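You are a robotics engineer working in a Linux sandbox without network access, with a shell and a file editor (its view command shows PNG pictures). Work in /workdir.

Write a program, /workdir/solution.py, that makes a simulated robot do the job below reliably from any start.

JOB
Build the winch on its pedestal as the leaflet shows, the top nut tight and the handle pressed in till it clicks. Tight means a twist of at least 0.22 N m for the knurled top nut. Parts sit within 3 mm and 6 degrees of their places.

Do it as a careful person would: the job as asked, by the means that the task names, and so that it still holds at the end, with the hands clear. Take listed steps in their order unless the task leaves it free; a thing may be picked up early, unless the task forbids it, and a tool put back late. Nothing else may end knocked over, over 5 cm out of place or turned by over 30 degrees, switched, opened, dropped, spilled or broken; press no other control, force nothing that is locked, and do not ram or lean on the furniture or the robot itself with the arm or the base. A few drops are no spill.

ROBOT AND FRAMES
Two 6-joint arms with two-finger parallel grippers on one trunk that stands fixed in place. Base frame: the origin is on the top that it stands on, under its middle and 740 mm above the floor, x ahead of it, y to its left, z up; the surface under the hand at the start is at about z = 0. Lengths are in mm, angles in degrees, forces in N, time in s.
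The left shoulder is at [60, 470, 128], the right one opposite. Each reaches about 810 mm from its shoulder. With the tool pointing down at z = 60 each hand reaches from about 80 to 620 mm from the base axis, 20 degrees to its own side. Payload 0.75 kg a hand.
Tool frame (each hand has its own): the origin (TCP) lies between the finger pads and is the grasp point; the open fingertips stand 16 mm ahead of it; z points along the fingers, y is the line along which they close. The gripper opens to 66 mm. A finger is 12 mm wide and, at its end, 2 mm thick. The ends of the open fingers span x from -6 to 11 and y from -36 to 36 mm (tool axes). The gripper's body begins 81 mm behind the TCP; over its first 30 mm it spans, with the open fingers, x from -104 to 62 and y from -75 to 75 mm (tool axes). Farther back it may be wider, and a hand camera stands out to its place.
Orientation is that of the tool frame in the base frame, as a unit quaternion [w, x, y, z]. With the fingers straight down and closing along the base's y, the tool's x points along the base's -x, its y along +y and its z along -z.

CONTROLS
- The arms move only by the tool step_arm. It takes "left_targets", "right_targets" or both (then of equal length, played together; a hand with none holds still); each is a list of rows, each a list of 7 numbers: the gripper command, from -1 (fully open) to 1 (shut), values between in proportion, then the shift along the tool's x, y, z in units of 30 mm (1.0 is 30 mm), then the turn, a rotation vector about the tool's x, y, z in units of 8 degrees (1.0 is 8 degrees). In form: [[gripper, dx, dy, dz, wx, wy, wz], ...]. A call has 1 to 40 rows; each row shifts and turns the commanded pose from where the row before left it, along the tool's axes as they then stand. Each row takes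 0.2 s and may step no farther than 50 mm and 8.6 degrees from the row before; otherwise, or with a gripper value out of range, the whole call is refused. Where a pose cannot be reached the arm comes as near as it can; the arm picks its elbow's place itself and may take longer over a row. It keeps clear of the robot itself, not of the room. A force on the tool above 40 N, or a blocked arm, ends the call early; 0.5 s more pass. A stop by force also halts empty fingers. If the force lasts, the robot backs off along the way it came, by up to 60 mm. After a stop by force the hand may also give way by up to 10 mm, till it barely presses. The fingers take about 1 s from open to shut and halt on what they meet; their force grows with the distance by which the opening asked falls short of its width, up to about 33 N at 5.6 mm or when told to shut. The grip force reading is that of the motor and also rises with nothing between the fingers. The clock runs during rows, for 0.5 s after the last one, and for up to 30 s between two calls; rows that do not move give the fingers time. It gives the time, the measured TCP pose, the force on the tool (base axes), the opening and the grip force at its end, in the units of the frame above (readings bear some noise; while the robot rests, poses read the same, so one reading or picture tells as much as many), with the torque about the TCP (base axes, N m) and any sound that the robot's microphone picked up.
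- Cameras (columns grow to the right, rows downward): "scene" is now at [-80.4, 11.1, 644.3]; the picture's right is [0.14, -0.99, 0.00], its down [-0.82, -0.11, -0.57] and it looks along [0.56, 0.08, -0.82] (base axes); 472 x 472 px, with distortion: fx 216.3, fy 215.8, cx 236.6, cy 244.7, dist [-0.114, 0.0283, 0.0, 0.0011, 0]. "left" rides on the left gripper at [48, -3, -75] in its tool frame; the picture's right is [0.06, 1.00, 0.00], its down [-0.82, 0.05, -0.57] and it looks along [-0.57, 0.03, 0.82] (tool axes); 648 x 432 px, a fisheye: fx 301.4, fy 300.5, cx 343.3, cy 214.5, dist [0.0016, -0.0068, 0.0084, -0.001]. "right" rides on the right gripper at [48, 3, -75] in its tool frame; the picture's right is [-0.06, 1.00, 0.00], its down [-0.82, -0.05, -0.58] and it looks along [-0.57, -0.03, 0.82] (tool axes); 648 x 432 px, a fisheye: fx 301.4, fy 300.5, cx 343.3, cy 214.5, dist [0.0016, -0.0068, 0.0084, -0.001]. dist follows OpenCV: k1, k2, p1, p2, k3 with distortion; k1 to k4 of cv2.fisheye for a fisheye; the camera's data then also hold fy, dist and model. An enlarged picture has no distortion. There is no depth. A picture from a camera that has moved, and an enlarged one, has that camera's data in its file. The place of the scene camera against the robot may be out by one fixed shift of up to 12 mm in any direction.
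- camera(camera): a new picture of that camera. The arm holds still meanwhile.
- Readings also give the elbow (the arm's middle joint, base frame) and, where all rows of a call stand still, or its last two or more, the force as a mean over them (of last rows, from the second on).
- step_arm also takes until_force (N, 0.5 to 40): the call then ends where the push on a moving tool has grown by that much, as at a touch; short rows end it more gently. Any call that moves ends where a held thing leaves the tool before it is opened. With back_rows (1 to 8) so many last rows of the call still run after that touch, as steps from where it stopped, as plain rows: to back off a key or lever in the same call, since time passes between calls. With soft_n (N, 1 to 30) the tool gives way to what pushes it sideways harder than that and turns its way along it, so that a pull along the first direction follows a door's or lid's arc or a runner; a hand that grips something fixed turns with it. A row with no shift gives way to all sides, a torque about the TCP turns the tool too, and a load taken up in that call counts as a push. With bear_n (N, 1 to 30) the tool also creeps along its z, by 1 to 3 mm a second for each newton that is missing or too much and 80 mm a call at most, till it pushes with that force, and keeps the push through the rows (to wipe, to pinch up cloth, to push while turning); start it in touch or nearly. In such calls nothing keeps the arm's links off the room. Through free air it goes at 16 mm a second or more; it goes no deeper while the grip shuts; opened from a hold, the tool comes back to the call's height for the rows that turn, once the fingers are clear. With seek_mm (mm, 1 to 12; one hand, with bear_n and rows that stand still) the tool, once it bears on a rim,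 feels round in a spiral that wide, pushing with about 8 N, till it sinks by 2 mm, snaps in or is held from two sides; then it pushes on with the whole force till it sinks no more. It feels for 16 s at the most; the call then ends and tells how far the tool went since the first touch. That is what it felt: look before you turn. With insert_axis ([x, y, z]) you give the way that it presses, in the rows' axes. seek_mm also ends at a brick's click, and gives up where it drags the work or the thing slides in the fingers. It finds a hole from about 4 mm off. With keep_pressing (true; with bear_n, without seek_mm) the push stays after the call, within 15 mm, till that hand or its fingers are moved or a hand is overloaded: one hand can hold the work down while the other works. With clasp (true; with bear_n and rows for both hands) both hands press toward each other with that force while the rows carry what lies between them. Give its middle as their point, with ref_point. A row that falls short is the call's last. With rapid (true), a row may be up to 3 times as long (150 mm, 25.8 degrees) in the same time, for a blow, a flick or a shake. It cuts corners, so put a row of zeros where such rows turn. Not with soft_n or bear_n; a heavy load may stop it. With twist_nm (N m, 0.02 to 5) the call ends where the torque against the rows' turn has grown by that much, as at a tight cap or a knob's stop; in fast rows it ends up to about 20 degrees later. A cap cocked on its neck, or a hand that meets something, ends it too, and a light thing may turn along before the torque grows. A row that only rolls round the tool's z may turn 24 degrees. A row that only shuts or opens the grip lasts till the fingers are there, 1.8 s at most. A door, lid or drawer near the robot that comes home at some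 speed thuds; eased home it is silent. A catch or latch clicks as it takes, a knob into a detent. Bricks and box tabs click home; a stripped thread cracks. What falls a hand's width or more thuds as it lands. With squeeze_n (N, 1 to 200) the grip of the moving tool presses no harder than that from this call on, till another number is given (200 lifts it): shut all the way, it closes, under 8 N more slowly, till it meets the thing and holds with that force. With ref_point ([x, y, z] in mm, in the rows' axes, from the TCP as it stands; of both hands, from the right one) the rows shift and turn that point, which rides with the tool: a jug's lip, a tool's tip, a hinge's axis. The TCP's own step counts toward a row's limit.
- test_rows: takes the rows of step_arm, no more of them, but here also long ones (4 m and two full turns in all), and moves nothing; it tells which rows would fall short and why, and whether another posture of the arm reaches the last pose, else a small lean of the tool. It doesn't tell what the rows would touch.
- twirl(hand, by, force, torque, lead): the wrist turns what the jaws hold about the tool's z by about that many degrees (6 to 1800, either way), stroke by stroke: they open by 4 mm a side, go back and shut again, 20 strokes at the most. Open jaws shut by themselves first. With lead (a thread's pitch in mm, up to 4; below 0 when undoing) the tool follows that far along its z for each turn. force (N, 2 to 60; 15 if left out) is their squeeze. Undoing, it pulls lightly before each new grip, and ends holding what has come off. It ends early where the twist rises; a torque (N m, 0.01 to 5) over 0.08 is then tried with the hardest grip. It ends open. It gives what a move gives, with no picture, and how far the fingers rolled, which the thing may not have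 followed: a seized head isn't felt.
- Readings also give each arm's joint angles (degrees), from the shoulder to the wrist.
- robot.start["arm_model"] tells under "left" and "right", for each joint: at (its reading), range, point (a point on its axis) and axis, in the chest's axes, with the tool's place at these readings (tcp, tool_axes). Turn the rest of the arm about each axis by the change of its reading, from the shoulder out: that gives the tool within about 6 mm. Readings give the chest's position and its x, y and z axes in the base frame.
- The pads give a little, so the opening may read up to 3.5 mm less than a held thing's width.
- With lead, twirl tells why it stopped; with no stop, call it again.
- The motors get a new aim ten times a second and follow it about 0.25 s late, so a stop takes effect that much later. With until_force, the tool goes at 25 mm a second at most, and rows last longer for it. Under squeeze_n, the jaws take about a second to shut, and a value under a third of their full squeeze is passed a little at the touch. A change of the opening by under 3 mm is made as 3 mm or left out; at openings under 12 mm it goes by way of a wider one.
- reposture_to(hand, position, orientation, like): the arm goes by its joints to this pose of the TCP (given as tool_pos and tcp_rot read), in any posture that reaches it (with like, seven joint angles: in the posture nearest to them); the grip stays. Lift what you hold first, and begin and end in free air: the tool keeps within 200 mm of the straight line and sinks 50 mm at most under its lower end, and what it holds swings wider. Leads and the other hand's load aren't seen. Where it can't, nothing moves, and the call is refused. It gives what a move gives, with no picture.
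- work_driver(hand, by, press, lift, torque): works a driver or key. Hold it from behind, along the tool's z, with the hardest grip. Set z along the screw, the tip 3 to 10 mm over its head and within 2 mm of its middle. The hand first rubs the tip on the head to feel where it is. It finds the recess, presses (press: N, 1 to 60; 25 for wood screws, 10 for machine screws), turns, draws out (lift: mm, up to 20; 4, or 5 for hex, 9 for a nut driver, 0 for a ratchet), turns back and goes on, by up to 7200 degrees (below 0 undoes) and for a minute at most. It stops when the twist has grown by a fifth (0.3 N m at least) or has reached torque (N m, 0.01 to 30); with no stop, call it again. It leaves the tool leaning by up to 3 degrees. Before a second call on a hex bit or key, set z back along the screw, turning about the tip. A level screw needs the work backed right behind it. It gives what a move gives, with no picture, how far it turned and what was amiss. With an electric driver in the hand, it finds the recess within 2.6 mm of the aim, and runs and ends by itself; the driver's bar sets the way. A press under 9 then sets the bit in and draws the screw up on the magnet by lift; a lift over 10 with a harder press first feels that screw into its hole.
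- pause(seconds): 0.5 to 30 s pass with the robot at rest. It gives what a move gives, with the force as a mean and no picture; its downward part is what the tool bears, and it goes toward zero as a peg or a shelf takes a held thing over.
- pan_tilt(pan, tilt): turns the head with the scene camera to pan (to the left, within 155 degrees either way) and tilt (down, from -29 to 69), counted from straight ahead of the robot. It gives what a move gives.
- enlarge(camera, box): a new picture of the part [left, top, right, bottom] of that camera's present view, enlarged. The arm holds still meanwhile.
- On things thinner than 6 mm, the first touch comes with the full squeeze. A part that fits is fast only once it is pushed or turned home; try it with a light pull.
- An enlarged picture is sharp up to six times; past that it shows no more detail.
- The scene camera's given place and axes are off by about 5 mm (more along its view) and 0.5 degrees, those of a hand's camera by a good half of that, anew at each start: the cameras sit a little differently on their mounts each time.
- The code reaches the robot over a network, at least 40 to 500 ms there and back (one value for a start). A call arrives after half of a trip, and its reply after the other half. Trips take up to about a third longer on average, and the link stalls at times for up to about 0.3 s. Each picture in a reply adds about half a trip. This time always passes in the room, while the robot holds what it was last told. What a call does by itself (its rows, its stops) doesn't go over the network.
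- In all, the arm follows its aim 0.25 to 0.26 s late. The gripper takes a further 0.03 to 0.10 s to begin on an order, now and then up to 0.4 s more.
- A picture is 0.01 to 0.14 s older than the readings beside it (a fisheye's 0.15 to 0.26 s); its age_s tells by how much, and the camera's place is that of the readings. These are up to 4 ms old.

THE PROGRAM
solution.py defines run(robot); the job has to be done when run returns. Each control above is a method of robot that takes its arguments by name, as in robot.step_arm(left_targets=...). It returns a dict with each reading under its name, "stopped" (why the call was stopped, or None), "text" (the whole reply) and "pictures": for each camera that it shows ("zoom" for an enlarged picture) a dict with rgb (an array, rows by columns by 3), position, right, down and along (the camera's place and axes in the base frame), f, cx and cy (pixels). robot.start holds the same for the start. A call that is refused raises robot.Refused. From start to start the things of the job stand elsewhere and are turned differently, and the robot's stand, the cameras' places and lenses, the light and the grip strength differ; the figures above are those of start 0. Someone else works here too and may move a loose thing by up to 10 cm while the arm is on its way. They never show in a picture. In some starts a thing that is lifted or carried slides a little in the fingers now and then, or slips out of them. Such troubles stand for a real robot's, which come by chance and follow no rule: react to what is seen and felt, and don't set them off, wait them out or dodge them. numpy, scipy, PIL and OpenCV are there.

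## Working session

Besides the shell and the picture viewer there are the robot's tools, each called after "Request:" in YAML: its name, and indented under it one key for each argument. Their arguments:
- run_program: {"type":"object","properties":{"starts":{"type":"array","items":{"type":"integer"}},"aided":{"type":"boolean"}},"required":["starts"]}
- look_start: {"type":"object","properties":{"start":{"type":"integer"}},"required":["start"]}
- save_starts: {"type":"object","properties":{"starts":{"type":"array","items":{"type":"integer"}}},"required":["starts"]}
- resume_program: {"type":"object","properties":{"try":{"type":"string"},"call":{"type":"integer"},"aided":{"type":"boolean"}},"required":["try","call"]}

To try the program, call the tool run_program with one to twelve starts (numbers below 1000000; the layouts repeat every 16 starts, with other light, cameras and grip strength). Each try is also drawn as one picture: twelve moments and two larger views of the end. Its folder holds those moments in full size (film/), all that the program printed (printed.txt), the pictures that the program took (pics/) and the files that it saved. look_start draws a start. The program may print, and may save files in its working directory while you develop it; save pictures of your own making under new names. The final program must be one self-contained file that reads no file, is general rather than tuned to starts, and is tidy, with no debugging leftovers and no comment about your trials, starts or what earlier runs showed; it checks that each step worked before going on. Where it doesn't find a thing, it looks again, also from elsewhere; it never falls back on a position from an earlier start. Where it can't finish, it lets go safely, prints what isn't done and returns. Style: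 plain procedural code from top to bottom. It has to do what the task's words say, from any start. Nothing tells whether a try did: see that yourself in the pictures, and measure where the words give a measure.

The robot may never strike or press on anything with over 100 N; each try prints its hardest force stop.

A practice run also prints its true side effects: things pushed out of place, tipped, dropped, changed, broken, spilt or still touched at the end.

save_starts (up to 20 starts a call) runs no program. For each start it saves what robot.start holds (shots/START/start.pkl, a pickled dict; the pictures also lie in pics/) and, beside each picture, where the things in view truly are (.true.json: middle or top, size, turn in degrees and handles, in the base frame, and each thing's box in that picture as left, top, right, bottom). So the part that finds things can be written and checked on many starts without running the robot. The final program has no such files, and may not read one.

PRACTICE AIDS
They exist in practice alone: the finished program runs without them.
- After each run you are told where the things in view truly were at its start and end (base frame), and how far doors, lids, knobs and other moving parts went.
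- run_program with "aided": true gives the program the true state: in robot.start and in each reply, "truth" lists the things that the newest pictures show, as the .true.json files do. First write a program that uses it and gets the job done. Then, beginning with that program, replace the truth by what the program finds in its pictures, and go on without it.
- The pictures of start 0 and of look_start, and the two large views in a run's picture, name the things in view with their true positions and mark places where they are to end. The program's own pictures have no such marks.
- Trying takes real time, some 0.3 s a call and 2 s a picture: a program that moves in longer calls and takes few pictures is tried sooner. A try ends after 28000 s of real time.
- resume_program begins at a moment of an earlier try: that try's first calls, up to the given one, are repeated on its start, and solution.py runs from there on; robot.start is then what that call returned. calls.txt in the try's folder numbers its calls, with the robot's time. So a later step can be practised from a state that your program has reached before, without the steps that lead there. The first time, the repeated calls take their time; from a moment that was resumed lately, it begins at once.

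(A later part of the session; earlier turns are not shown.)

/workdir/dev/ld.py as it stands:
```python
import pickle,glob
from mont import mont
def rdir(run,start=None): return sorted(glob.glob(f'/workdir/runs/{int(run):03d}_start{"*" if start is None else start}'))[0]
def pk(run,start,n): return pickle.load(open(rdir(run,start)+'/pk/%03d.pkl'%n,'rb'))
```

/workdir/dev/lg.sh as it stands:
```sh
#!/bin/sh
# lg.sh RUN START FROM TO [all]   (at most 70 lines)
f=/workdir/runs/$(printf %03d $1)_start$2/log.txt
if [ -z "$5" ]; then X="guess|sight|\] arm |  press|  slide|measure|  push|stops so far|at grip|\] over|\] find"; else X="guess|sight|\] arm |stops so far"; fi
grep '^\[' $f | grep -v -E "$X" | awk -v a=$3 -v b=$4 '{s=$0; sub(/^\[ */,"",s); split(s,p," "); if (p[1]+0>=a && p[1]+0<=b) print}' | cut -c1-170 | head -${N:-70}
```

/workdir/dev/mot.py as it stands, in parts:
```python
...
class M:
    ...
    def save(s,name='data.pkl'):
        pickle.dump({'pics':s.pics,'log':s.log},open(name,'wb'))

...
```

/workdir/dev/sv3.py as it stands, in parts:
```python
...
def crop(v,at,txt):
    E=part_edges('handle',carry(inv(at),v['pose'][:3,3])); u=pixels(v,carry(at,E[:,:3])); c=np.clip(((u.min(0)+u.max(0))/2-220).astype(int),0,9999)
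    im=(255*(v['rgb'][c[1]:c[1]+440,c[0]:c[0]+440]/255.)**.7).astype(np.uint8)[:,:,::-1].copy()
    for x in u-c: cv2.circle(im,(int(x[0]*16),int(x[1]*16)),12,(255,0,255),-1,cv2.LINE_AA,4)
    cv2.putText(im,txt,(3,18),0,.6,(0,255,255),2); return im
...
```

Request:
run_program:
  starts: [224,225,226,227,228,229,230,231]
  aided: true

```text
start 224: the program ran to its end; ended at 2932 s after 1600 calls; force stops 0; side effects: none; picture: runs/056_start224/film.png
truly, at the start (base frame, mm): gear pin middle [648.0, -153.0, 15.0], turned 21.0 degrees; gear middle [524.0, 147.0, 6.0], turned 44.0 degrees; gear pin middle [369.0, -113.0, 15.0], turned 104.0 degrees; gear middle [314.0, -210.0, 6.0], turned 86.0 degrees; pawl middle [566.0, -144.0, 7.0], turned -152.0 degrees; pawl middle [433.0, -264.0, 7.0], turned 112.0 degrees; pawl middle [327.0, -155.0, 7.0], turned 128.0 degrees; pawl middle [283.0, -126.0, 7.0], turned -9.0 degrees; drum washer middle [495.0, -204.0, 15.0], turned -90.0 degrees; roller cage middle [386.0, -222.0, 12.0], turned -104.0 degrees; roller cage middle [632.0, -267.0, 12.0], turned -73.0 degrees; spacer middle [305.0, -289.0, 5.0], turned -46.0 degrees; drum middle [402.0, 284.0, 50.0], turned -89.0 degrees; deep jaw middle [339.0, 460.0, 17.0], turned 14.0 degrees; stripper ring middle [502.0, 48.0, 5.0], turned -38.0 degrees; flat jaw middle [272.0, 290.0, 8.0], turned 169.0 degrees
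truly, at the end (base frame, mm): gear pin middle [380.0, 65.0, 40.0], turned 53.0 degrees; gear middle [379.0, 135.0, 43.0], turned 67.0 degrees; gear pin middle [380.0, 135.0, 40.0], turned 79.0 degrees; gear middle [380.0, 64.0, 43.0], turned -132.0 degrees; pawl middle [350.0, 78.0, 40.0], turned -40.0 degrees; pawl middle [401.0, 82.0, 124.0], turned 45.0 degrees; roller cage middle [380.0, 100.0, 103.0], turned -8.0 degrees; spacer middle [380.0, 100.0, 86.0], turned 36.0 degrees; drum middle [380.0, 100.0, 76.0], turned -177.0 degrees; deep jaw middle [380.0, 100.0, 134.0], turned 89.0 degrees; stripper ring middle [380.0, 100.0, 145.0], turned 77.0 degrees; flat jaw middle [380.0, 100.0, 158.0], turned 12.0 degrees; feeder arm middle [363.0, 99.0, 170.0], turned -90.0 degrees; spindle middle [380.0, 100.0, 145.0], turned -69.0 degrees; knurled top nut middle [380.0, 100.0, 181.0], turned -164.0 degrees; lock-in handle middle [379.0, 3.0, 252.0], turned -90.0 degrees
Mishap: the gear slipped out.
Mishap: the drum slipped out.
Mishap: the pawl slipped out.
Mishap: the deep jaw slipped out.
Mishap: the nut slipped out.
Mishap: the handle slipped out.
done 20 real 2255 s troubles ['443 the gear slipped out', '1049 the drum slipped out', '1272 the pawl slipped out', '1922 the deep jaw slipped out', '2206 the nut slipped out', '2679 the handle slipped out']

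start 225: the program ran to its end; ended at 3549 s after 2162 calls; force stops 1, the hardest at 42 N; side effects: none; picture: runs/056_start225/film.png
truly, at the start (base frame, mm): gear pin middle [287.0, -99.0, 15.0], turned -4.0 degrees; gear middle [435.0, -31.0, 6.0], turned -163.0 degrees; gear pin middle [470.0, 75.0, 15.0], turned 6.0 degrees; gear middle [123.0, -144.0, 6.0], turned -110.0 degrees; pawl middle [481.0, 21.0, 7.0], turned -35.0 degrees; pawl middle [314.0, 170.0, 7.0], turned -18.0 degrees; pawl middle [362.0, -252.0, 7.0], turned 115.0 degrees; pawl middle [507.0, -26.0, 7.0], turned 158.0 degrees; drum washer middle [445.0, -254.0, 15.0], turned -90.0 degrees; roller cage middle [216.0, -61.0, 12.0], turned -11.0 degrees; roller cage middle [542.0, -284.0, 12.0], turned 161.0 degrees; spacer middle [357.0, -87.0, 5.0], turned 86.0 degrees; drum middle [350.0, 270.0, 50.0], turned -14.0 degrees; deep jaw middle [378.0, 467.0, 17.0], turned -54.0 degrees; stripper ring middle [130.0, 343.0, 5.0], turned 147.0 degrees; flat jaw middle [164.0, 25.0, 8.0], turned 94.0 degrees
truly, at the end (base frame, mm): gear pin middle [329.0, 85.0, 40.0], turned -102.0 degrees; gear middle [331.0, 16.0, 43.0], turned 45.0 degrees; gear pin middle [330.0, 15.0, 40.0], turned 57.0 degrees; gear middle [329.0, 85.0, 43.0], turned -69.0 degrees; pawl middle [481.0, 21.0, 7.0], turned -35.0 degrees; pawl middle [359.0, 72.0, 40.0], turned 140.0 degrees; pawl middle [300.0, 28.0, 40.0], turned -39.0 degrees; pawl middle [507.0, -26.0, 7.0], turned 158.0 degrees; drum washer middle [330.0, 50.0, 55.0], turned -136.0 degrees; roller cage middle [329.0, 50.0, 69.0], turned -31.0 degrees; roller cage middle [783.0, 543.0, 20.0], turned 77.0 degrees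; spacer middle [330.0, 50.0, 86.0], turned 87.0 degrees; drum middle [350.0, 270.0, 50.0], turned -14.0 degrees; deep jaw middle [378.0, 467.0, 17.0], turned -54.0 degrees; stripper ring middle [130.0, 343.0, 5.0], turned 147.0 degrees; flat jaw middle [164.0, 25.0, 8.0], turned 94.0 degrees
Mishap: the cage slipped out.
Mishap: no cage is to be seen.
Mishap: no cage is to be seen.
Mishap: no cage is to be seen.
Mishap: the cage is not where it was.
Mishap: the fingers do not get round the cage.
Mishap: the cage is not under the hand.
Mishap: no cage is to be seen.
Not done: no cage is to be seen. Still to fit: cage, drum, pawl, pawl, deep jaw, ring, flat jaw, feeder, nut, spindle, handle.
done 9 real 3198 s troubles ['892 the cage slipped out', '1448 no cage is to be seen', '1966 no cage is to be seen', '2542 no cage is to be seen', '2901 the cage is not where it was', '3158 the fingers do not get round the cage', '3188 the cage is not under the hand', '3541 no cage is to be seen']

start 226: the program ran to its end; ended at 1279 s after 674 calls; force stops 0; side effects: none; picture: runs/056_start226/film.png
truly, at the start (base frame, mm): gear pin middle [319.0, -367.0, 15.0], turned 167.0 degrees; gear middle [539.0, -288.0, 6.0], turned -173.0 degrees; gear pin middle [545.0, 47.0, 15.0], turned -89.0 degrees; gear middle [507.0, -121.0, 6.0], turned -17.0 degrees; pawl middle [272.0, -248.0, 7.0], turned 91.0 degrees; pawl middle [344.0, -246.0, 7.0], turned 6.0 degrees; pawl middle [334.0, -152.0, 7.0], turned -161.0 degrees; pawl middle [250.0, -204.0, 7.0], turned -159.0 degrees; drum washer middle [445.0, -354.0, 15.0], turned -90.0 degrees; roller cage middle [441.0, 31.0, 12.0], turned -105.0 degrees; roller cage middle [139.0, -281.0, 12.0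], turned -128.0 degrees; spacer middle [267.0, -442.0, 5.0], turned -159.0 degrees; drum middle [299.0, 147.0, 50.0], turned 152.0 degrees; deep jaw middle [610.0, 273.0, 17.0], turned 4.0 degrees; stripper ring middle [88.0, 103.0, 5.0], turned 174.0 degrees; flat jaw middle [146.0, 311.0, 8.0], turned 63.0 degrees
truly, at the end (base frame, mm): gear pin middle [330.0, -85.0, 40.0], turned 79.0 degrees; gear middle [329.0, -15.0, 43.0], turned 22.0 degrees; gear pin middle [330.0, -15.0, 40.0], turned 176.0 degrees; gear middle [330.0, -85.0, 43.0], turned 113.0 degrees; pawl middle [301.0, -72.0, 40.0], turned -39.0 degrees; pawl middle [359.0, -28.0, 40.0], turned 141.0 degrees; pawl middle [334.0, -152.0, 7.0], turned -161.0 degrees; pawl middle [189.0, -268.0, 3.0], turned 36.0 degrees; drum washer middle [330.0, -50.0, 55.0], turned -105.0 degrees; roller cage middle [330.0, -50.0, 103.0], turned -12.0 degrees; roller cage middle [330.0, -50.0, 69.0], turned -134.0 degrees; spacer middle [330.0, -50.0, 86.0], turned -175.0 degrees; drum middle [370.0, 106.0, 50.0], turned -61.0 degrees; deep jaw middle [610.0, 273.0, 17.0], turned 4.0 degrees; stripper ring middle [88.0, 103.0, 5.0], turned 174.0 degrees; flat jaw middle [146.0, 311.0, 8.0], turned 63.0 degrees
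Mishap: the pin slipped out.
Mishap: the pawl slipped out.
Mishap: the pawl slipped out.
Mishap: the drum slipped out.
Mishap: no hand can take the drum.
Mishap: no hand can take the drum.
Mishap: no hand can take the drum.
Mishap: no hand can take the drum.
Not done: no hand can take the drum. Still to fit: drum, pawl, pawl, deep jaw, ring, flat jaw, feeder, nut, spindle, handle.
done 10 real 1234 s troubles ['250 the pin slipped out', '558 the pawl slipped out', '638 the pawl slipped out', '1079 the drum slipped out', '1105 no hand can take the drum', '1153 no hand can take the drum', '1199 no hand can take the drum', '1249 no hand can take the drum']

start 227: the program ran to its end; ended at 2682 s after 1364 calls; force stops 0; side effects: none; picture: runs/056_start227/film.png
truly, at the start (base frame, mm): gear pin middle [280.0, -337.0, 15.0], turned -103.0 degrees; gear middle [194.0, -27.0, 6.0], turned 163.0 degrees; gear pin middle [297.0, -362.0, 15.0], turned 86.0 degrees; gear middle [112.0, -277.0, 6.0], turned -21.0 degrees; pawl middle [434.0, -149.0, 7.0], turned -94.0 degrees; pawl middle [313.0, -212.0, 7.0], turned -157.0 degrees; pawl middle [273.0, 43.0, 7.0], turned -75.0 degrees; pawl middle [184.0, -225.0, 7.0], turned 0.0 degrees; drum washer middle [495.0, -304.0, 15.0], turned -90.0 degrees; roller cage middle [505.0, -23.0, 12.0], turned 98.0 degrees; roller cage middle [275.0, -147.0, 12.0], turned 178.0 degrees; spacer middle [541.0, -396.0, 5.0], turned -115.0 degrees; drum middle [399.0, 168.0, 50.0], turned -88.0 degrees; deep jaw middle [408.0, 297.0, 17.0], turned -95.0 degrees; stripper ring middle [137.0, 46.0, 5.0], turned 179.0 degrees; flat jaw middle [161.0, 338.0, 8.0], turned -104.0 degrees
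truly, at the end (base frame, mm): gear middle [379.0, 35.0, 43.0], turned 161.0 degrees; pawl middle [409.0, 22.0, 40.0], turned 141.0 degrees; drum washer middle [380.0, 0.0, 54.0], turned -81.0 degrees; roller cage middle [380.0, 0.0, 103.0], turned 115.0 degrees; drum middle [380.0, 1.0, 76.0], turned -90.0 degrees; deep jaw middle [380.0, 0.0, 134.0], turned 126.0 degrees; stripper ring middle [380.0, 0.0, 145.0], turned 69.0 degrees; flat jaw middle [381.0, 0.0, 158.0], turned 54.0 degrees; feeder arm middle [363.0, 0.0, 170.0], turned -89.0 degrees; spindle middle [380.0, 0.0, 145.0], turned 75.0 degrees; knurled top nut middle [380.0, 0.0, 181.0], turned 87.0 degrees; lock-in handle middle [379.0, -97.0, 252.0], turned -90.0 degrees
Mishap: the washer slipped out.
Mishap: the pawl slipped out.
Mishap: the pawl is not where it was.
Mishap: the spindle slipped out.
done 20 real 2115 s troubles ['684 the washer slipped out', '1260 the pawl slipped out', '1427 the pawl is not where it was', '2250 the spindle slipped out']

start 228: the program ran to its end; ended at 5161 s after 3080 calls; force stops 2, the hardest at 41 N; side effects: tent oil can tipped; tent oil can was pushed out of place; picture: runs/056_start228/film.png
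truly, at the start (base frame, mm): gear pin middle [565.0, 206.0, 15.0], turned -99.0 degrees; gear middle [344.0, -91.0, 6.0], turned 3.0 degrees; gear middle [595.0, -87.0, 6.0], turned 132.0 degrees; pawl middle [386.0, -23.0, 7.0], turned -94.0 degrees; pawl middle [415.0, -28.0, 7.0], turned -38.0 degrees; pawl middle [324.0, 59.0, 7.0], turned -25.0 degrees; pawl middle [262.0, 182.0, 7.0], turned -45.0 degrees; drum washer middle [495.0, -104.0, 15.0], turned -90.0 degrees; roller cage middle [224.0, -116.0, 12.0], turned 78.0 degrees; roller cage middle [210.0, 189.0, 12.0], turned -78.0 degrees; spacer middle [512.0, 123.0, 5.0], turned -87.0 degrees; drum middle [405.0, 370.0, 50.0], turned -177.0 degrees; deep jaw middle [408.0, 603.0, 17.0], turned -154.0 degrees; stripper ring middle [497.0, 239.0, 5.0], turned -128.0 degrees; flat jaw middle [209.0, 532.0, 8.0], turned -7.0 degrees; feeder arm middle [328.0, -170.0, 5.0], turned -34.0 degrees
truly, at the end (base frame, mm): gear pin middle [379.0, 235.0, 40.0], turned -146.0 degrees; gear middle [379.0, 235.0, 43.0], turned -22.0 degrees; gear pin middle [380.0, 165.0, 40.0], turned 101.0 degrees; gear middle [381.0, 165.0, 43.0], turned -158.0 degrees; pawl middle [409.0, 222.0, 40.0], turned 140.0 degrees; pawl middle [415.0, -28.0, 7.0], turned -38.0 degrees; pawl middle [351.0, 178.0, 40.0], turned -40.0 degrees; pawl middle [262.0, 182.0, 7.0], turned -45.0 degrees; drum washer middle [380.0, 200.0, 55.0], turned -91.0 degrees; roller cage middle [380.0, 200.0, 93.0], turned -165.0 degrees; roller cage middle [380.0, 200.0, 69.0], turned -28.0 degrees; spacer middle [380.0, 200.0, 110.0], turned -94.0 degrees; drum middle [405.0, 370.0, 50.0], turned -177.0 degrees; deep jaw middle [408.0, 603.0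, 17.0], turned -154.0 degrees; stripper ring middle [497.0, 239.0, 5.0], turned -128.0 degrees; flat jaw middle [209.0, 532.0, 8.0], turned -7.0 degrees
Mishap: the cage slipped out.
Mishap: the spacer is not on its seat.
Mishap: the spacer is not on its seat.
Mishap: the spacer slipped out.
Mishap: the spacer is not on its seat.
Mishap: the cage is not under the hand.
Mishap: no cage is to be seen.
Mishap: the cage is not where it was.
Mishap: the cage is not where it was.
Mishap: the cage is not where it was.
Mishap: no cage is to be seen.
Mishap: the cage is not where it was.
Mishap: the cage is not where it was.
Mishap: no cage is to be seen.
Mishap: no cage is to be seen.
Not done: no cage is to be seen. Still to fit: cage, drum, pawl, pawl, deep jaw, ring, flat jaw, feeder, nut, spindle, handle.
done 9 real 4089 s troubles ['828 the cage slipped out', '1236 the spacer is not on its seat', '1457 the spacer is not on its seat', '1539 the spacer slipped out', '1735 the spacer is not on its seat', '1913 the cage is not under the hand', '2460 no cage is to be seen', '2527 the cage is not where it was', '2877 the cage is not where it was', '3285 the cage is not where it was', '3720 no cage is to be seen', '4037 the cage is not where it was', '4343 the cage is not where it was', '4760 no cage is to be seen', '5153 no cage is to be seen']

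start 229: the program ran to its end; ended at 856 s after 453 calls; force stops 0; side effects: none; picture: runs/056_start229/film.png
truly, at the start (base frame, mm): gear pin middle [669.0, -297.0, 15.0], turned 116.0 degrees; gear middle [409.0, -248.0, 6.0], turned -153.0 degrees; gear pin middle [413.0, -167.0, 15.0], turned -117.0 degrees; gear middle [525.0, -53.0, 6.0], turned 93.0 degrees; pawl middle [442.0, -138.0, 7.0], turned -68.0 degrees; pawl middle [479.0, -66.0, 7.0], turned -30.0 degrees; pawl middle [289.0, -141.0, 7.0], turned 142.0 degrees; pawl middle [262.0, -347.0, 7.0], turned -31.0 degrees; drum washer middle [495.0, -304.0, 15.0], turned -90.0 degrees; roller cage middle [154.0, -73.0, 12.0], turned 33.0 degrees; roller cage middle [261.0, -246.0, 12.0], turned -55.0 degrees; spacer middle [574.0, -278.0, 5.0], turned 154.0 degrees; drum middle [363.0, 189.0, 50.0], turned -174.0 degrees; deep jaw middle [129.0, 153.0, 17.0], turned -141.0 degrees; stripper ring middle [333.0, 460.0, 5.0], turned 173.0 degrees; flat jaw middle [182.0, 288.0, 8.0], turned 70.0 degrees
truly, at the end (base frame, mm): gear pin middle [380.0, -35.0, 40.0], turned 165.0 degrees; gear middle [380.0, 36.0, 43.0], turned 160.0 degrees; gear middle [410.0, 21.0, 44.0], turned -162.0 degrees; pawl middle [442.0, -138.0, 7.0], turned -68.0 degrees; pawl middle [479.0, -66.0, 7.0], turned -30.0 degrees; pawl middle [289.0, -141.0, 7.0], turned 142.0 degrees; pawl middle [262.0, -347.0, 7.0], turned -31.0 degrees; drum washer middle [495.0, -304.0, 15.0], turned -90.0 degrees; roller cage middle [154.0, -73.0, 12.0], turned 33.0 degrees; roller cage middle [261.0, -246.0, 12.0], turned -55.0 degrees; spacer middle [574.0, -278.0, 5.0], turned 154.0 degrees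; drum middle [363.0, 189.0, 50.0], turned -174.0 degrees; deep jaw middle [129.0, 153.0, 17.0], turned -141.0 degrees; stripper ring middle [333.0, 460.0, 5.0], turned 173.0 degrees; flat jaw middle [182.0, 288.0, 8.0], turned 70.0 degrees; feeder arm middle [387.0, -381.0, 5.0], turned -85.0 degrees
Mishap: the gear slipped out.
Mishap: the gear is not under the hand.
Mishap: the gear is not where it was.
Mishap: no hand can take the gear.
Mishap: the right arm was stopped on its way: out of reach.
Mishap: the right arm was stopped on its way: out of reach.
Mishap: the right arm was stopped on its way: out of reach.
Mishap: the right arm was stopped on its way: out of reach.
Mishap: the right arm was stopped on its way: out of reach.
Mishap: the right arm was stopped on its way: out of reach.
Mishap: the right arm was stopped on its way: out of reach.
Mishap: the right arm was stopped on its way: out of reach.
Mishap: the right arm was stopped on its way: out of reach.
Not done: the right arm was stopped on its way: out of reach. Still to fit: gear, pawl, pawl, washer, cage, spacer, cage, drum, pawl, pawl, deep jaw, ring, flat jaw, feeder, nut, spindle, handle.
done 3 real 818 s troubles ['398 the gear slipped out', '588 the gear is not under the hand', '676 the gear is not where it was', '706 no hand can take the gear', '741 the right arm was stopped on its way: out of reach', '754 the right arm was stopped on its way: out of reach', '767 the right arm was stopped on its way: out of reach', '781 the right arm was stopped on its way: out of reach', '795 the right arm was stopped on its way: out of reach', '808 the right arm was stopped on its way: out of reach', '822 the right arm was stopped on its way: out of reach', '836 the right arm was stopped on its way: out of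 reach', '849 the right arm was stopped on its way: out of reach']

start 230: the program ran to its end; ended at 2688 s after 1447 calls; force stops 0; side effects: none; picture: runs/056_start230/film.png
truly, at the start (base frame, mm): gear pin middle [289.0, -93.0, 15.0], turned 40.0 degrees; gear middle [240.0, -108.0, 6.0], turned 94.0 degrees; gear pin middle [510.0, 130.0, 15.0], turned -6.0 degrees; gear middle [340.0, -93.0, 6.0], turned 117.0 degrees; pawl middle [320.0, -156.0, 7.0], turned 18.0 degrees; pawl middle [282.0, -179.0, 7.0], turned 131.0 degrees; pawl middle [523.0, 15.0, 7.0], turned -71.0 degrees; pawl middle [257.0, -251.0, 7.0], turned 123.0 degrees; drum washer middle [445.0, -254.0, 15.0], turned -90.0 degrees; roller cage middle [406.0, -344.0, 12.0], turned -40.0 degrees; roller cage middle [287.0, -313.0, 12.0], turned 178.0 degrees; spacer middle [539.0, -236.0, 5.0], turned -57.0 degrees; drum middle [306.0, 270.0, 50.0], turned -84.0 degrees; deep jaw middle [286.0, 465.0, 17.0], turned 90.0 degrees; stripper ring middle [146.0, 36.0, 5.0], turned 35.0 degrees; flat jaw middle [110.0, 274.0, 8.0], turned 126.0 degrees
truly, at the end (base frame, mm): gear pin middle [330.0, 85.0, 40.0], turned -20.0 degrees; gear middle [329.0, 86.0, 43.0], turned 114.0 degrees; gear pin middle [330.0, 16.0, 40.0], turned 33.0 degrees; gear middle [331.0, 16.0, 43.0], turned 113.0 degrees; pawl middle [301.0, 29.0, 40.0], turned -39.0 degrees; pawl middle [360.0, 72.0, 40.0], turned 141.0 degrees; pawl middle [303.0, 50.0, 128.0], turned -90.0 degrees; pawl middle [356.0, 50.0, 128.0], turned 90.0 degrees; drum washer middle [330.0, 50.0, 55.0], turned -120.0 degrees; roller cage middle [330.0, 50.0, 69.0], turned -20.0 degrees; roller cage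 middle [330.0, 50.0, 103.0], turned 55.0 degrees; drum middle [330.0, 50.0, 76.0], turned -90.0 degrees; deep jaw middle [330.0, 50.0, 134.0], turned 145.0 degrees; stripper ring middle [330.0, 50.0, 145.0], turned 29.0 degrees; flat jaw middle [330.0, 50.0, 158.0], turned 67.0 degrees; feeder arm middle [314.0, 50.0, 170.0], turned -90.0 degrees
Mishap: the pin slipped out.
Mishap: the cage slipped out.
Mishap: the deep jaw slipped out.
Mishap: the feeder slipped out.
Mishap: the nut slipped out.
Mishap: the spindle slipped out.
done 20 real 1996 s troubles ['260 the pin slipped out', '959 the cage slipped out', '1488 the deep jaw slipped out', '1730 the feeder slipped out', '1865 the nut slipped out', '2315 the spindle slipped out']

start 231: the program ran to its end; ended at 2747 s after 1284 calls; force stops 0; side effects: none; picture: runs/056_start231/film.png
truly, at the start (base frame, mm): gear pin middle [156.0, 159.0, 15.0], turned 41.0 degrees; gear middle [450.0, 99.0, 6.0], turned -2.0 degrees; gear pin middle [610.0, -106.0, 15.0], turned -145.0 degrees; gear middle [226.0, -90.0, 6.0], turned -11.0 degrees; pawl middle [225.0, 34.0, 7.0], turned 1.0 degrees; pawl middle [403.0, -213.0, 7.0], turned -146.0 degrees; pawl middle [267.0, 26.0, 7.0], turned -22.0 degrees; pawl middle [311.0, 26.0, 7.0], turned -92.0 degrees; drum washer middle [442.0, -153.0, 15.0], turned -93.0 degrees; roller cage middle [365.0, 13.0, 12.0], turned 90.0 degrees; roller cage middle [174.0, 8.0, 12.0], turned 77.0 degrees; spacer middle [180.0, -280.0, 5.0], turned 28.0 degrees; drum middle [291.0, 387.0, 50.0], turned -74.0 degrees; deep jaw middle [616.0, 509.0, 17.0], turned -87.0 degrees; stripper ring middle [214.0, 258.0, 5.0], turned -62.0 degrees; flat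 jaw middle [295.0, 568.0, 8.0], turned 94.0 degrees
truly, at the end (base frame, mm): gear pin middle [329.0, 185.0, 40.0], turned -51.0 degrees; gear middle [329.0, 185.0, 43.0], turned 44.0 degrees; gear pin middle [330.0, 115.0, 40.0], turned -79.0 degrees; gear middle [329.0, 115.0, 43.0], turned -44.0 degrees; pawl middle [356.0, 151.0, 128.0], turned 90.0 degrees; pawl middle [300.0, 128.0, 40.0], turned -39.0 degrees; pawl middle [303.0, 151.0, 128.0], turned -89.0 degrees; pawl middle [359.0, 172.0, 40.0], turned 140.0 degrees; drum washer middle [330.0, 150.0, 54.0], turned -60.0 degrees; roller cage middle [330.0, 151.0, 69.0], turned 114.0 degrees; roller cage middle [330.0, 150.0, 103.0], turned -55.0 degrees; spacer middle [330.0, 150.0, 86.0], turned -138.0 degrees; drum middle [329.0, 151.0, 76.0], turned -90.0 degrees; deep jaw middle [330.0, 151.0, 134.0], turned -52.0 degrees; stripper ring middle [330.0, 151.0, 145.0], turned -110.0 degrees; flat jaw middle [330.0, 150.0, 158.0], turned 61.0 degrees
Mishap: the cage slipped out.
Mishap: the flat jaw slipped out.
Mishap: the feeder slipped out.
Mishap: the handle slipped out.
done 20 real 1954 s troubles ['775 the cage slipped out', '1415 the flat jaw slipped out', '1570 the feeder slipped out', '2323 the handle slipped out']
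```

```bash
cd /workdir; cp final_054.keep solution.py; N=48 dev/lg.sh 56 224 1000 1420 | cut -c1-140; echo; N=14 dev/lg.sh 56 229 676 760 | cut -c1-260
```

```text
[1011  875 p154] closely drum 0.75 [ 0.47 -0.42 -0.28  0.    0.    2.81]
[1026  884 p155] gripped drum 56.0 29.0 [-0.57  0.54 -0.41  0.19 -0.23  0.37]
[1045  901 p158] HARNESS slip drum [375.31  92.61 193.25]
[1049  904 p158] TROUBLE the drum slipped out 
[1049  904 p158] STATE trouble1049 t=1049.40
[1080  953 p172] pin down drum [510. 246.  65.] [551.89 257.13  51.59] lean 109.32 share 0.66
[1080  953 p172] PLAN drum [571.96 294.55  66.48] left lean -80 score 32.1 {'seat_spin': 180.0, 'release': 1.0} 
[1102  961 p173] closely drum 0.67 [ 0.75  0.34  0.99 -0.57  0.24  0.29]
[1117  969 p174] gripped drum 56.3 29.7 [-0.14  0.38 -0.24  0.05  0.09  0.46]
[1187 1023 p177] in at attempt 0
[1197 1030 p178] inspect drum True [ 1.24 -0.99  0.68  0.   -0.   -9.6 ]
[1197 1030 p178] STATE step11 t=1197.20
[1197 1030 p178] PLAN drum [374.65  92.43  27.  ] left lean -80 score 29.0 {'angle': 35.0} 
[1219 1041 p179] gripped drum 56.0 29.1 [ 0.06 -0.03 -0.23 -0.22  0.05 -0.51]
[1223 1047 p179] stroke drum 35.0 34.87 None [-0.5  2.3  0.3] [0.16, 0.03, -0.08]
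[1232 1054 p180] inspect drum True [ 1.08 -0.85  0.69  0.   -0.   -0.22]
[1232 1058 p180] PLAN pawl [ 274.96 -133.11    0.05] right lean 0 score 74.9 {} [140.   0.]
[1248 1063 p181] closely pawl 0.84 [-0.83  1.1  -0.71 -0.    0.   -0.45]
[1264 1070 p182] gripped pawl 15.7 28.6 [ 0.25  0.63 -0.32  0.34 -0.21  0.13]
[1268 1073 p182] HARNESS slip pawl [ 260.58 -107.2    38.08]
[1272 1074 p182] TROUBLE the pawl slipped out 
[1272 1074 p182] STATE trouble1272 t=1272.30
[1295 1110 p196] pin down pawl [ 262. -106.    7.] [ 262.52 -104.57    7.  ] lean 0.0 share 0.49
[1314 1157 p198] pin down pawl [306.  18.  27.] [306.65  27.37  10.16] lean 72.66 share 0.31
[1355 1200 p200] pin down pawl [470. -26.   7.] [462.47 -34.78   8.62] lean 89.77 share 0.36
[1380 1219 p202] pin down pawl [ 462. -162.   27.] [ 465.53 -165.44   12.84] lean 89.8 share 0.34
[1395 1276 p204] pin down pawl [458. -38.  27.] [464.84 -33.92   9.27] lean 74.48 share 0.27

[ 676  684 p146] closely gear 0.07 [ 4.46 -6.31 -0.12  0.13 -0.45 -0.05]
[ 676  684 p146] TROUBLE the gear is not where it was 
[ 676  684 p146] STATE trouble676 t=676.20
[ 706  713 p160] pin down gear [  34. -358.   26.] [  36.88 -370.91   17.06] lean 113.7 share 0.6
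[ 706  716 p160] TROUBLE no hand can take the gear 
[ 706  716 p160] STATE trouble706 t=706.80
[ 733  747 p174] pin down gear [ -42. -422.    6.] [ -52.83 -409.69    0.73] lean 60.66 share 0.61
[ 733  749 p174] PLAN gear [ -52.84 -404.46   -2.21] right lean 135 score 35.2 {} [214.99   6.  ]
[ 741  753 p174] TEXT right hand out of reach, approached as far as the arm can: row 12 (row 12: the arm would meet the robot's body; short by 4.0 mm and 5.0 degrees)
[ 741  753 p174] TROUBLE the right arm was stopped on its way: out of reach 
[ 741  753 p174] STATE trouble741 t=741.00
[ 747  758 p174] PLAN gear [ -52.84 -404.46   -2.21] right lean 135 score 35.2 {} [214.99   6.  ]
[ 754  760 p174] TEXT right hand out of reach, approached as far as the arm can: row 22 (row 22: the arm would meet the robot's body; short by 7.0 mm and 2.0 degrees)
[ 754  760 p174] TROUBLE the right arm was stopped on its way: out of reach 
```

```bash
cd /workdir; N=40 dev/lg.sh 56 224 1420 1900 | grep -v gripped | cut -c1-140; echo; N=22 dev/lg.sh 56 229 380 676 | cut -c1-150; echo;  N=30 dev/lg.sh 56 228 815 1250 | cut -c1-150
```

```text
[1422 1293 p206] pin down pawl [250.66 -89.89  41.81] [ 258.81 -102.07   28.16] lean 22.74 share 0.37
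[1422 1297 p206] PLAN pawl [ 262.59 -106.88    0.02] right lean 0 score 74.9 {} [140.   0.]
[1436 1302 p207] closely pawl 0.87 [ 0.49  0.63 -0.55  0.    0.   -0.19]
[1462 1315 p209] PLAN pawl [139.92  -1.02   0.  ] left lean 35 score 25.3 {'seat_spin': 0.0, 'release': 1.0} 
[1470 1318 p210] closely pawl 0.77 [ 0.32 -1.73  0.7  -0.    0.    0.03]
[1555 1386 p217] in at attempt 3
[1558 1389 p218] inspect pawl True [ 0.    0.37 -1.57  0.   -0.   -0.54]
[1558 1389 p218] STATE step12 t=1558.60
[1558 1392 p218] PLAN pawl [ 555.85 -153.21    0.12] right lean -20 score 72.3 {} [190.  25.]
[1570 1398 p219] closely pawl 0.73 [ 1.26 -0.38 -0.99 -0.    0.   -0.36]
[1605 1417 p221] PLAN pawl [190.95  24.96   0.  ] left lean -30 score 27.0 {'seat_spin': 0.0, 'release': 1.0} 
[1615 1422 p222] closely pawl 0.89 [ 1.23 -1.26  0.59  0.   -0.   -0.02]
[1674 1462 p227] in at attempt 1
[1677 1465 p228] inspect pawl True [-2.29 -0.42 -3.65 -0.    0.   -0.63]
[1677 1465 p228] STATE step13 t=1677.90
[1677 1465 p228] PLAN drum [374.65  92.43  27.  ] left lean -80 score 26.0 {'angle': -25.05054914677592} 
[1699 1481 p229] stroke drum -25.05 -24.9 None [ 0.7 -0.8  1. ] [0.08, -0.04, 0.07]
[1708 1488 p230] inspect drum True [-0.81  0.65 -0.2   0.   -0.   10.25]
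[1708 1488 p230] PLAN drum [374.65  92.43  27.  ] left lean -80 score 23.0 {'angle': -10.397912304919146} 
[1724 1500 p231] stroke drum -10.4 -10.35 None [ 0.7 -0.9  0.8] [0.18, 0.03, 0.06]
[1733 1506 p232] inspect drum True [-0.42  0.2  -0.34 -0.   -0.    3.04]
[1733 1506 p232] PLAN drum [374.65  92.43  27.  ] left lean -80 score 20.0 {'angle': -3.0857206611188417} 
[1751 1517 p233] stroke drum -3.09 -3.01 None [ 0.6 -1.4  0. ] [0.07, 0.02, 0.11]
[1760 1522 p234] inspect drum True [-0.1   0.09  0.09 -0.   -0.    8.62]
[1760 1522 p234] PLAN drum [374.65  92.43  27.  ] left lean -80 score 20.0 {'angle': -8.693220571676648} 
[1776 1531 p235] stroke drum -8.69 -8.56 None [-0.5  1.1  0.2] [0.05, 0.01, 0.0]
[1785 1535 p236] inspect drum True [-0.02  0.59 -0.13  0.   -0.    3.38]
[1785 1535 p236] PLAN drum [374.65  92.43  27.  ] left lean -80 score 20.0 {'angle': -3.509006771698978} 
[1805 1547 p237] stroke drum -3.51 -3.28 None [-1.9  0.5 -0.8] [0.04, -0.01, 0.05]
[1814 1553 p238] inspect drum True [ 0.58 -0.3  -0.25 -0.   -0.    4.46]
[1814 1553 p238] PLAN drum [374.65  92.43  27.  ] left lean -80 score 20.0 {'angle': -4.686528362144884} 

[ 388  427 p92] gripped gear 30.5 30.2 [-0.46  0.26 -0.69 -0.36 -0.14 -0.42]
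[ 394  432 p92] HARNESS slip gear [381.21  62.41 198.53]
[ 396  434 p92] TEXT heard: thud
[ 398  435 p92] TROUBLE the gear slipped out 
[ 398  435 p92] STATE trouble398 t=398.70
[ 430  474 p106] pin down gear [402.    2.  189.1] [402.57   1.84 176.43] lean 73.46 share 0.61
[ 430  475 p106] PLAN gear [396.82   1.8  174.72] left lean 35 score 24.4 {'seat_spin': 225.0, 'release': 1.0} 
[ 441  479 p107] closely gear 0.19 [ 5.84 -2.84  0.01  0.43 -0.58  0.62]
[ 443  481 p108] closely gear 0.96 [ 1.33 -8.06  0.09  0.03  0.85 -0.13]
[ 443  486 p108] PLAN gear [ 406.62 -247.71    0.1 ] right lean 0 score 64.2 {} [ 165. -175.]
[ 457  493 p109] closely gear 0.75 [-1.72  0.27 -0.04  0.    0.    0.77]
[ 473  501 p110] gripped gear 30.5 30.1 [-0.38 -0.22  0.01  0.38 -0.14  0.09]
[ 490  513 p111] PLAN gear [ 165.51 -173.15    0.  ] left lean 35 score 25.0 {'seat_spin': 225.0, 'release': 1.0} 
[ 500  517 p112] closely gear 0.81 [-0.46  0.82 -0.6   0.   -0.    0.39]
[ 516  526 p113] gripped gear 30.0 30.3 [ 0.26 -0.   -0.27 -0.59 -0.15  0.31]
[ 568  573 p117] in at attempt 1
[ 571  577 p118] inspect gear True [ 0.56  0.8   0.1  -0.    0.    2.65]
[ 571  577 p118] STATE step03 t=571.10
[ 571  580 p118] PLAN gear [398.1   -6.24 174.98] right lean -55 score 58.3 {} [ 215. -125.]
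[ 583  586 p119] closely gear 0.67 [ -5.4  -11.92  -0.35   0.06  -1.86  -0.19]
[ 588  591 p120] TROUBLE the gear is not under the hand 
[ 588  591 p120] STATE trouble588 t=588.70

[ 824  683 p130] HARNESS slip cage [387.52 201.62 190.  ]
[ 828  685 p130] TROUBLE the cage slipped out 
[ 828  685 p130] STATE trouble828 t=828.90
[ 857  720 p144] pin down cage [470.  86.  12.] [491.45  68.41   6.14] lean 104.49 share 0.33
[ 870  736 p146] pin down cage [374. 174. 172.] [375.73 175.22 164.42] lean 67.94 share 0.38
[ 881  744 p148] pin down cage [514.  90.  22.] [493.31  73.55  21.17] lean 92.35 share 0.27
[ 895  758 p150] pin down cage [314. 130.  32.] [314.56 140.85  22.9 ] lean 101.84 share 0.53
[ 895  759 p150] PLAN cage [ 225.86 -110.05   -0.28] left lean 45 score 27.7 {'seat_spin': 0.0, 'release': 2.0} 
[ 906  762 p151] closely cage 0.78 [ 1.87 -1.19  2.07 -0.    0.   -0.  ]
[ 918  769 p152] gripped cage 40.3 28.3 [-0.49  0.53 -0.11 -0.22 -0.16  0.01]
[1071  888 p158] in at attempt 3
[1074  891 p159] inspect cage True [ 0.53 -0.53 -0.16  0.    0.    0.  ]
[1074  891 p159] STATE step08 t=1074.40
[1074  892 p159] PLAN spacer [515.94 126.65   0.08] left lean 45 score 22.8 {'seat_spin': 45.0, 'release': 2.0} 
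[1089  898 p160] closely spacer 0.96 [ 0.25  0.45 -0.59  0.    0.    0.  ]
[1105  907 p161] gripped spacer 38.9 28.7 [-0.11  0.42 -0.17  0.14 -0.16  0.01]
[1217  988 p167] in at attempt 2
[1222  993 p168] inspect spacer False [ 0.  0.  0.  0.  0. -0.]
[1228  996 p169] inspect spacer False [ 0.  0.  0.  0.  0. -0.]
[1232  998 p170] inspect spacer False [ 0.  0.  0.  0.  0. -0.]
[1236 1000 p171] inspect spacer False [ 0.  0.  0.  0.  0. -0.]
[1236 1000 p171] TROUBLE the spacer is not on its seat 
[1236 1000 p171] STATE trouble1236 t=1236.10
```

```bash
cd /workdir; N=14 dev/lg.sh 56 226 1040 1160 | cut -c1-170; cat dev/st.py; cat dev/fm.py | head -20
```

```text
[1057  922 p180] closely drum 0.66 [ 0.82 -0.36 -1.13 -0.   -0.    1.3 ]
[1074  930 p181] gripped drum 57.1 27.5 [-0.07  0.43  0.13 -0.16 -0.3  -0.32]
[1079  934 p181] TEXT heard: thud
[1079  934 p181] TROUBLE the drum slipped out 
[1079  934 p181] STATE trouble1079 t=1079.90
[1105  986 p195] pin down drum [398.  90.  45.] [370.53  99.28  52.7 ] lean 180.0 share 0.73
[1105  987 p195] TROUBLE no hand can take the drum 
[1105  987 p195] STATE trouble1105 t=1105.00
[1153 1045 p209] pin down drum [394.  78.  45.] [370.24  99.25  52.96] lean 180.0 share 0.7
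[1153 1048 p209] TROUBLE no hand can take the drum 
[1153 1048 p209] STATE trouble1153 t=1153.20
"""exec this, then load(run,start,name): offline planning state"""
import sys,os,glob,pickle; sys.path.insert(0,'/workdir/dev')
os.makedirs('/tmp/off',exist_ok=True); os.chdir('/tmp/off')
import lib; from lib import *
def load(run,start,name):
    A,J,t=pickle.load(open('/workdir/runs/%03d_start%s/%s.pkl'%(run,start,name),'rb'))
    ARM.clear(); ARM.update(A); JOB.clear(); JOB.update(J); patch(); return t
def patch():
    JOB.setdefault('margin',4); JOB.setdefault('mishaps',(Trouble,))
    for k in('feared','absent','tried'): JOB.setdefault(k,[])
    for t in JOB['things']:
        t['step']=next((s for s in STEPS if s==t.get('step')),None)
def things(kind): return [t for t in JOB['things'] if t['kind']==kind]
def plan_picture(extra=(),name='/workdir/v/a.png',s=1.2):
    im=np.full((int(900*s),int(1300*s),3),255,np.uint8)
    P=lambda p:np.c_[(700-p[:,1])*s,(800-p[:,0])*s].astype(np.int32)
    for b in sorted(list(all_obstacles())+list(extra),key=lambda b:b[6]):
        x,y,turn,l,w,r,top=b
        rim=circle(max(r,.1),0,count=24)[:,:3]; rim+=np.sign(rim)*(l,w,0)
        c=int(max(0,230-top*1.1)); q=P(carry(shift(x,y,0)@about(2,turn),rim))
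        cv2.fillConvexPoly(im,q,(c,c,255) if any(b is u for u in JOB['unknown']) else (c,c,c)); cv2.polylines(im,[q],True,(0,0,0))
    for t in JOB['things']:
        if t['state']=='loose': cv2.putText(im,t['kind'],tuple(map(int,P(t['pose'][None,:3,3])[0]+(8,-8))),0,0.5,(200,0,0),1,cv2.LINE_AA)
    cv2.imwrite(name,im)
RUNOF={0:40,1:39,2:38,3:38,4:40,5:39,6:40,7:40,8:40,9:40,10:40,11:40,12:41,13:41,14:41,15:41}
def at_step(n,k,keep=None):
    """layout n as it would be before step k; keep: index among things of the part that is to remain loose"""
    load(RUNOF[n],n,'step00'); JOB['tried']=[]; JOB.setdefault('not there',[])
    for h in HANDS: ARM[h].update(q=PARK_POSTURE.copy(),aim=PARK_POSTURE.copy(),width=66)
    for s in STEPS[:k]:
        t=[t for i,t in enumerate(JOB['things']) if t['kind']==s['kind'] and t['state']=='loose' and i!=keep][0]
        t.update(pose=seat_of(s)@shift(0,0,-6*(s['kind']=='nut')),state='built',step=s)
def views_of(run,n,name='views'):
    V,T=pickle.load(open('/workdir/runs/%03d_start%d/%s.pkl'%(run,n,name),'rb')); return V
"""python dev/fm.py RUN START [-raw] n a:b ... : montage of fit pictures (or raw where there is no fit)"""
import sys,os,cv2,glob,numpy as np,pickle; sys.path.insert(0,'/workdir/dev')
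from ld import *
a=[x for x in sys.argv[1:] if not x.startswith('-')]; d=rdir(a[0],int(a[1])); ns=[]
for x in a[2:]: ns+=list(range(int(x.split(':')[0]),int(x.split(':')[1])+1)) if ':' in x else [int(x)]
ims=[]
for n in ns:
    f=d+'/fit/%03d.jpg'%n
    r=d+'/fit/%03d_raw.jpg'%n
    if os.path.exists(f) and '-raw' not in sys.argv: ims.append(cv2.imread(f)[:,:,::-1])
    elif os.path.exists(r):
        im=(255*(cv2.imread(r)[:,:,::-1]/255.)**.7).astype(np.uint8); cv2.putText(im,str(n),(3,16),0,0.6,(255,255,0),1,cv2.LINE_AA); ims.append(im)
    else: print('no picture',n)
cols=len(ims) if len(ims)<=3 else 2 if len(ims)==4 else 3 if len(ims)<=6 else 4 if len(ims)<=16 else 5 if len(ims)<=25 else 6
mont(ims,cols,min(500,1400//cols))
```

```bash
cd /workdir; python dev/fm.py 56 224 178 180 217 218 227 228 230 232; cp v/a.png v/b.png; python dev/fm.py 56 226 180 181 193 194; python - <<'EOF'
from PIL import Image
a,b=Image.open('/workdir/v/b.png'),Image.open('/workdir/v/a.png')
b=b.resize((b.width*700//b.height//1,700)) if b.height>700 else b
W=max(a.width,1400); im=Image.new('RGB',(W,a.height+350)); im.paste(a,(0,0))
w,h=b.width//2,b.height//2
for k in range(4): im.paste(b.crop((k%2*w,k//2*h,k%2*w+w,k//2*h+h)).resize((350,350)),(k*350,a.height))
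im.save('/workdir/v/a.png')
EOF
```

```text
Traceback (most recent call last):
  File "/workdir/dev/fm.py", line 3, in <module>
    from ld import *
  File "/workdir/dev/ld.py", line 2, in <module>
    from mont import mont
  File "/workdir/dev/mont.py", line 12, in <module>
    im=cv2.imread(fs[n]); k=S/max(im.shape[:2]); im=cv2.resize(im,None,fx=k,fy=k,interpolation=cv2.INTER_AREA)
                  ~~^^^
KeyError: 224
Traceback (most recent call last):
  File "/workdir/dev/fm.py", line 3, in <module>
    from ld import *
  File "/workdir/dev/ld.py", line 2, in <module>
    from mont import mont
  File "/workdir/dev/mont.py", line 12, in <module>
    im=cv2.imread(fs[n]); k=S/max(im.shape[:2]); im=cv2.resize(im,None,fx=k,fy=k,interpolation=cv2.INTER_AREA)
                  ~~^^^
KeyError: 226
```

View /workdir/v/a.png

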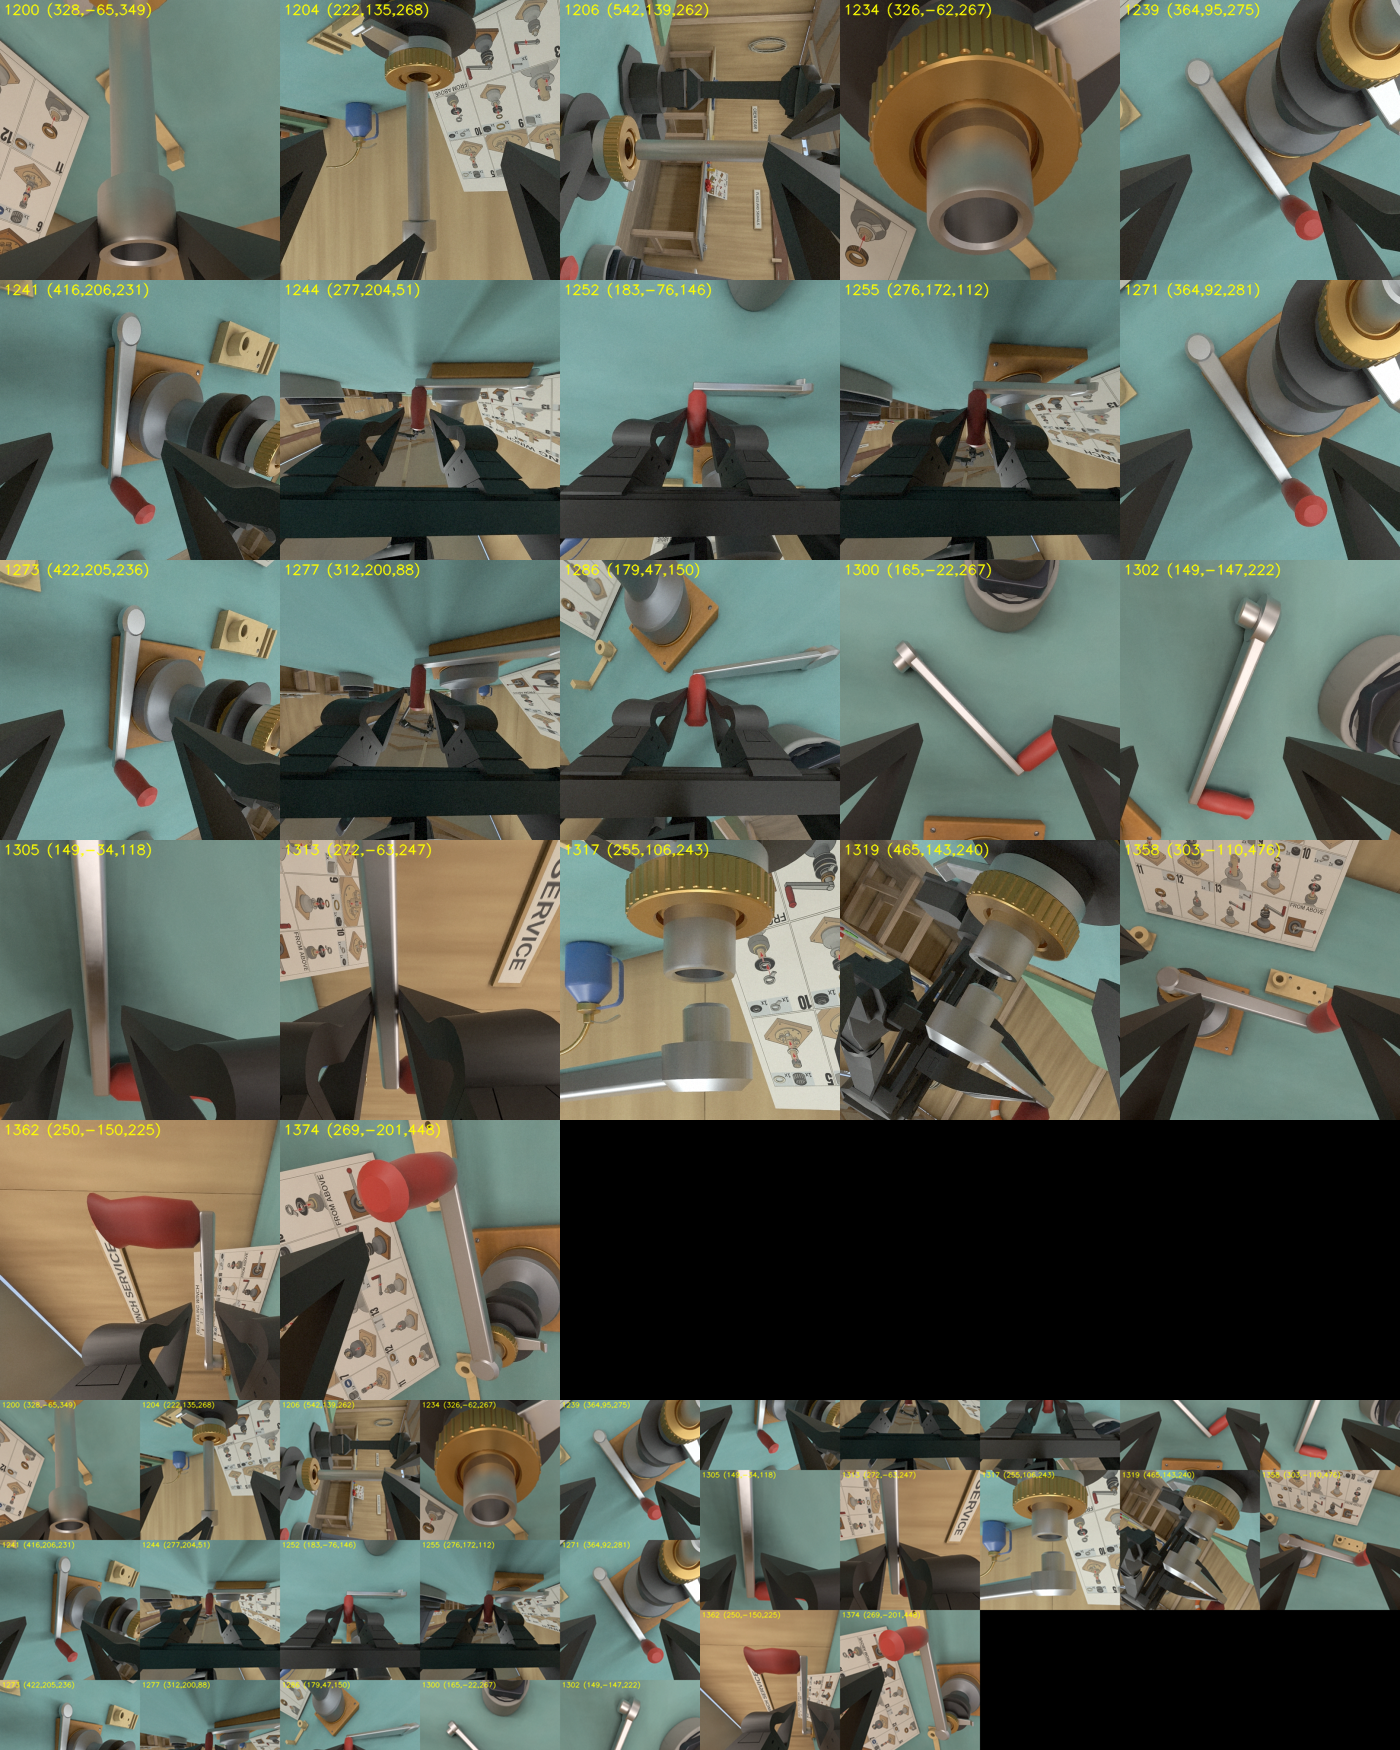

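```bash
cd /workdir; cat > dev/fv.py <<'EOF'
"""python dev/fv.py RUN START:n START:a-b ... : montage (v/a.png) of debug fit pictures; suffix r = raw"""
import sys,os,cv2,numpy as np
T=[]
for a in sys.argv[2:]:
    s,n=a.split(':'); raw=n.endswith('r'); n=n.rstrip('r'); lo,hi=(n.split('-')*2)[:2]
    for k in range(int(lo),int(hi)+1):
        f='/workdir/runs/%03d_start%s/fit/%03d'%(int(sys.argv[1]),s,k)
        im=cv2.imread(f+'.jpg') if os.path.exists(f+'.jpg') and not raw else (255*(cv2.imread(f+'_raw.jpg')/255.)**.7).astype(np.uint8)
        T.append(('%s:%d'%(s,k),im))
W=4 if len(T)>6 else 3 if len(T)>4 else 2; S=1200//W; O=[]
for name,im in T:
    k=S/max(im.shape[:2]); im=cv2.resize(im,None,fx=k,fy=k,interpolation=cv2.INTER_AREA)[:S,:S]
    t=np.zeros((S,S,3),np.uint8); t[:im.shape[0],:im.shape[1]]=im; cv2.putText(t,name,(3,S-6),0,0.5,(0,255,255),1,cv2.LINE_AA); O.append(t)
while len(O)%W: O.append(np.zeros((S,S,3),np.uint8))
cv2.imwrite('/workdir/v/a.png',np.vstack([np.hstack(O[i:i+W]) for i in range(0,len(O),W)]))
EOF
python dev/fv.py 56 224:177 224:179 224:211 224:217 224:227 224:229 226:179 226:193-194 229:104-105 229:107
```

```text
(no output)
```

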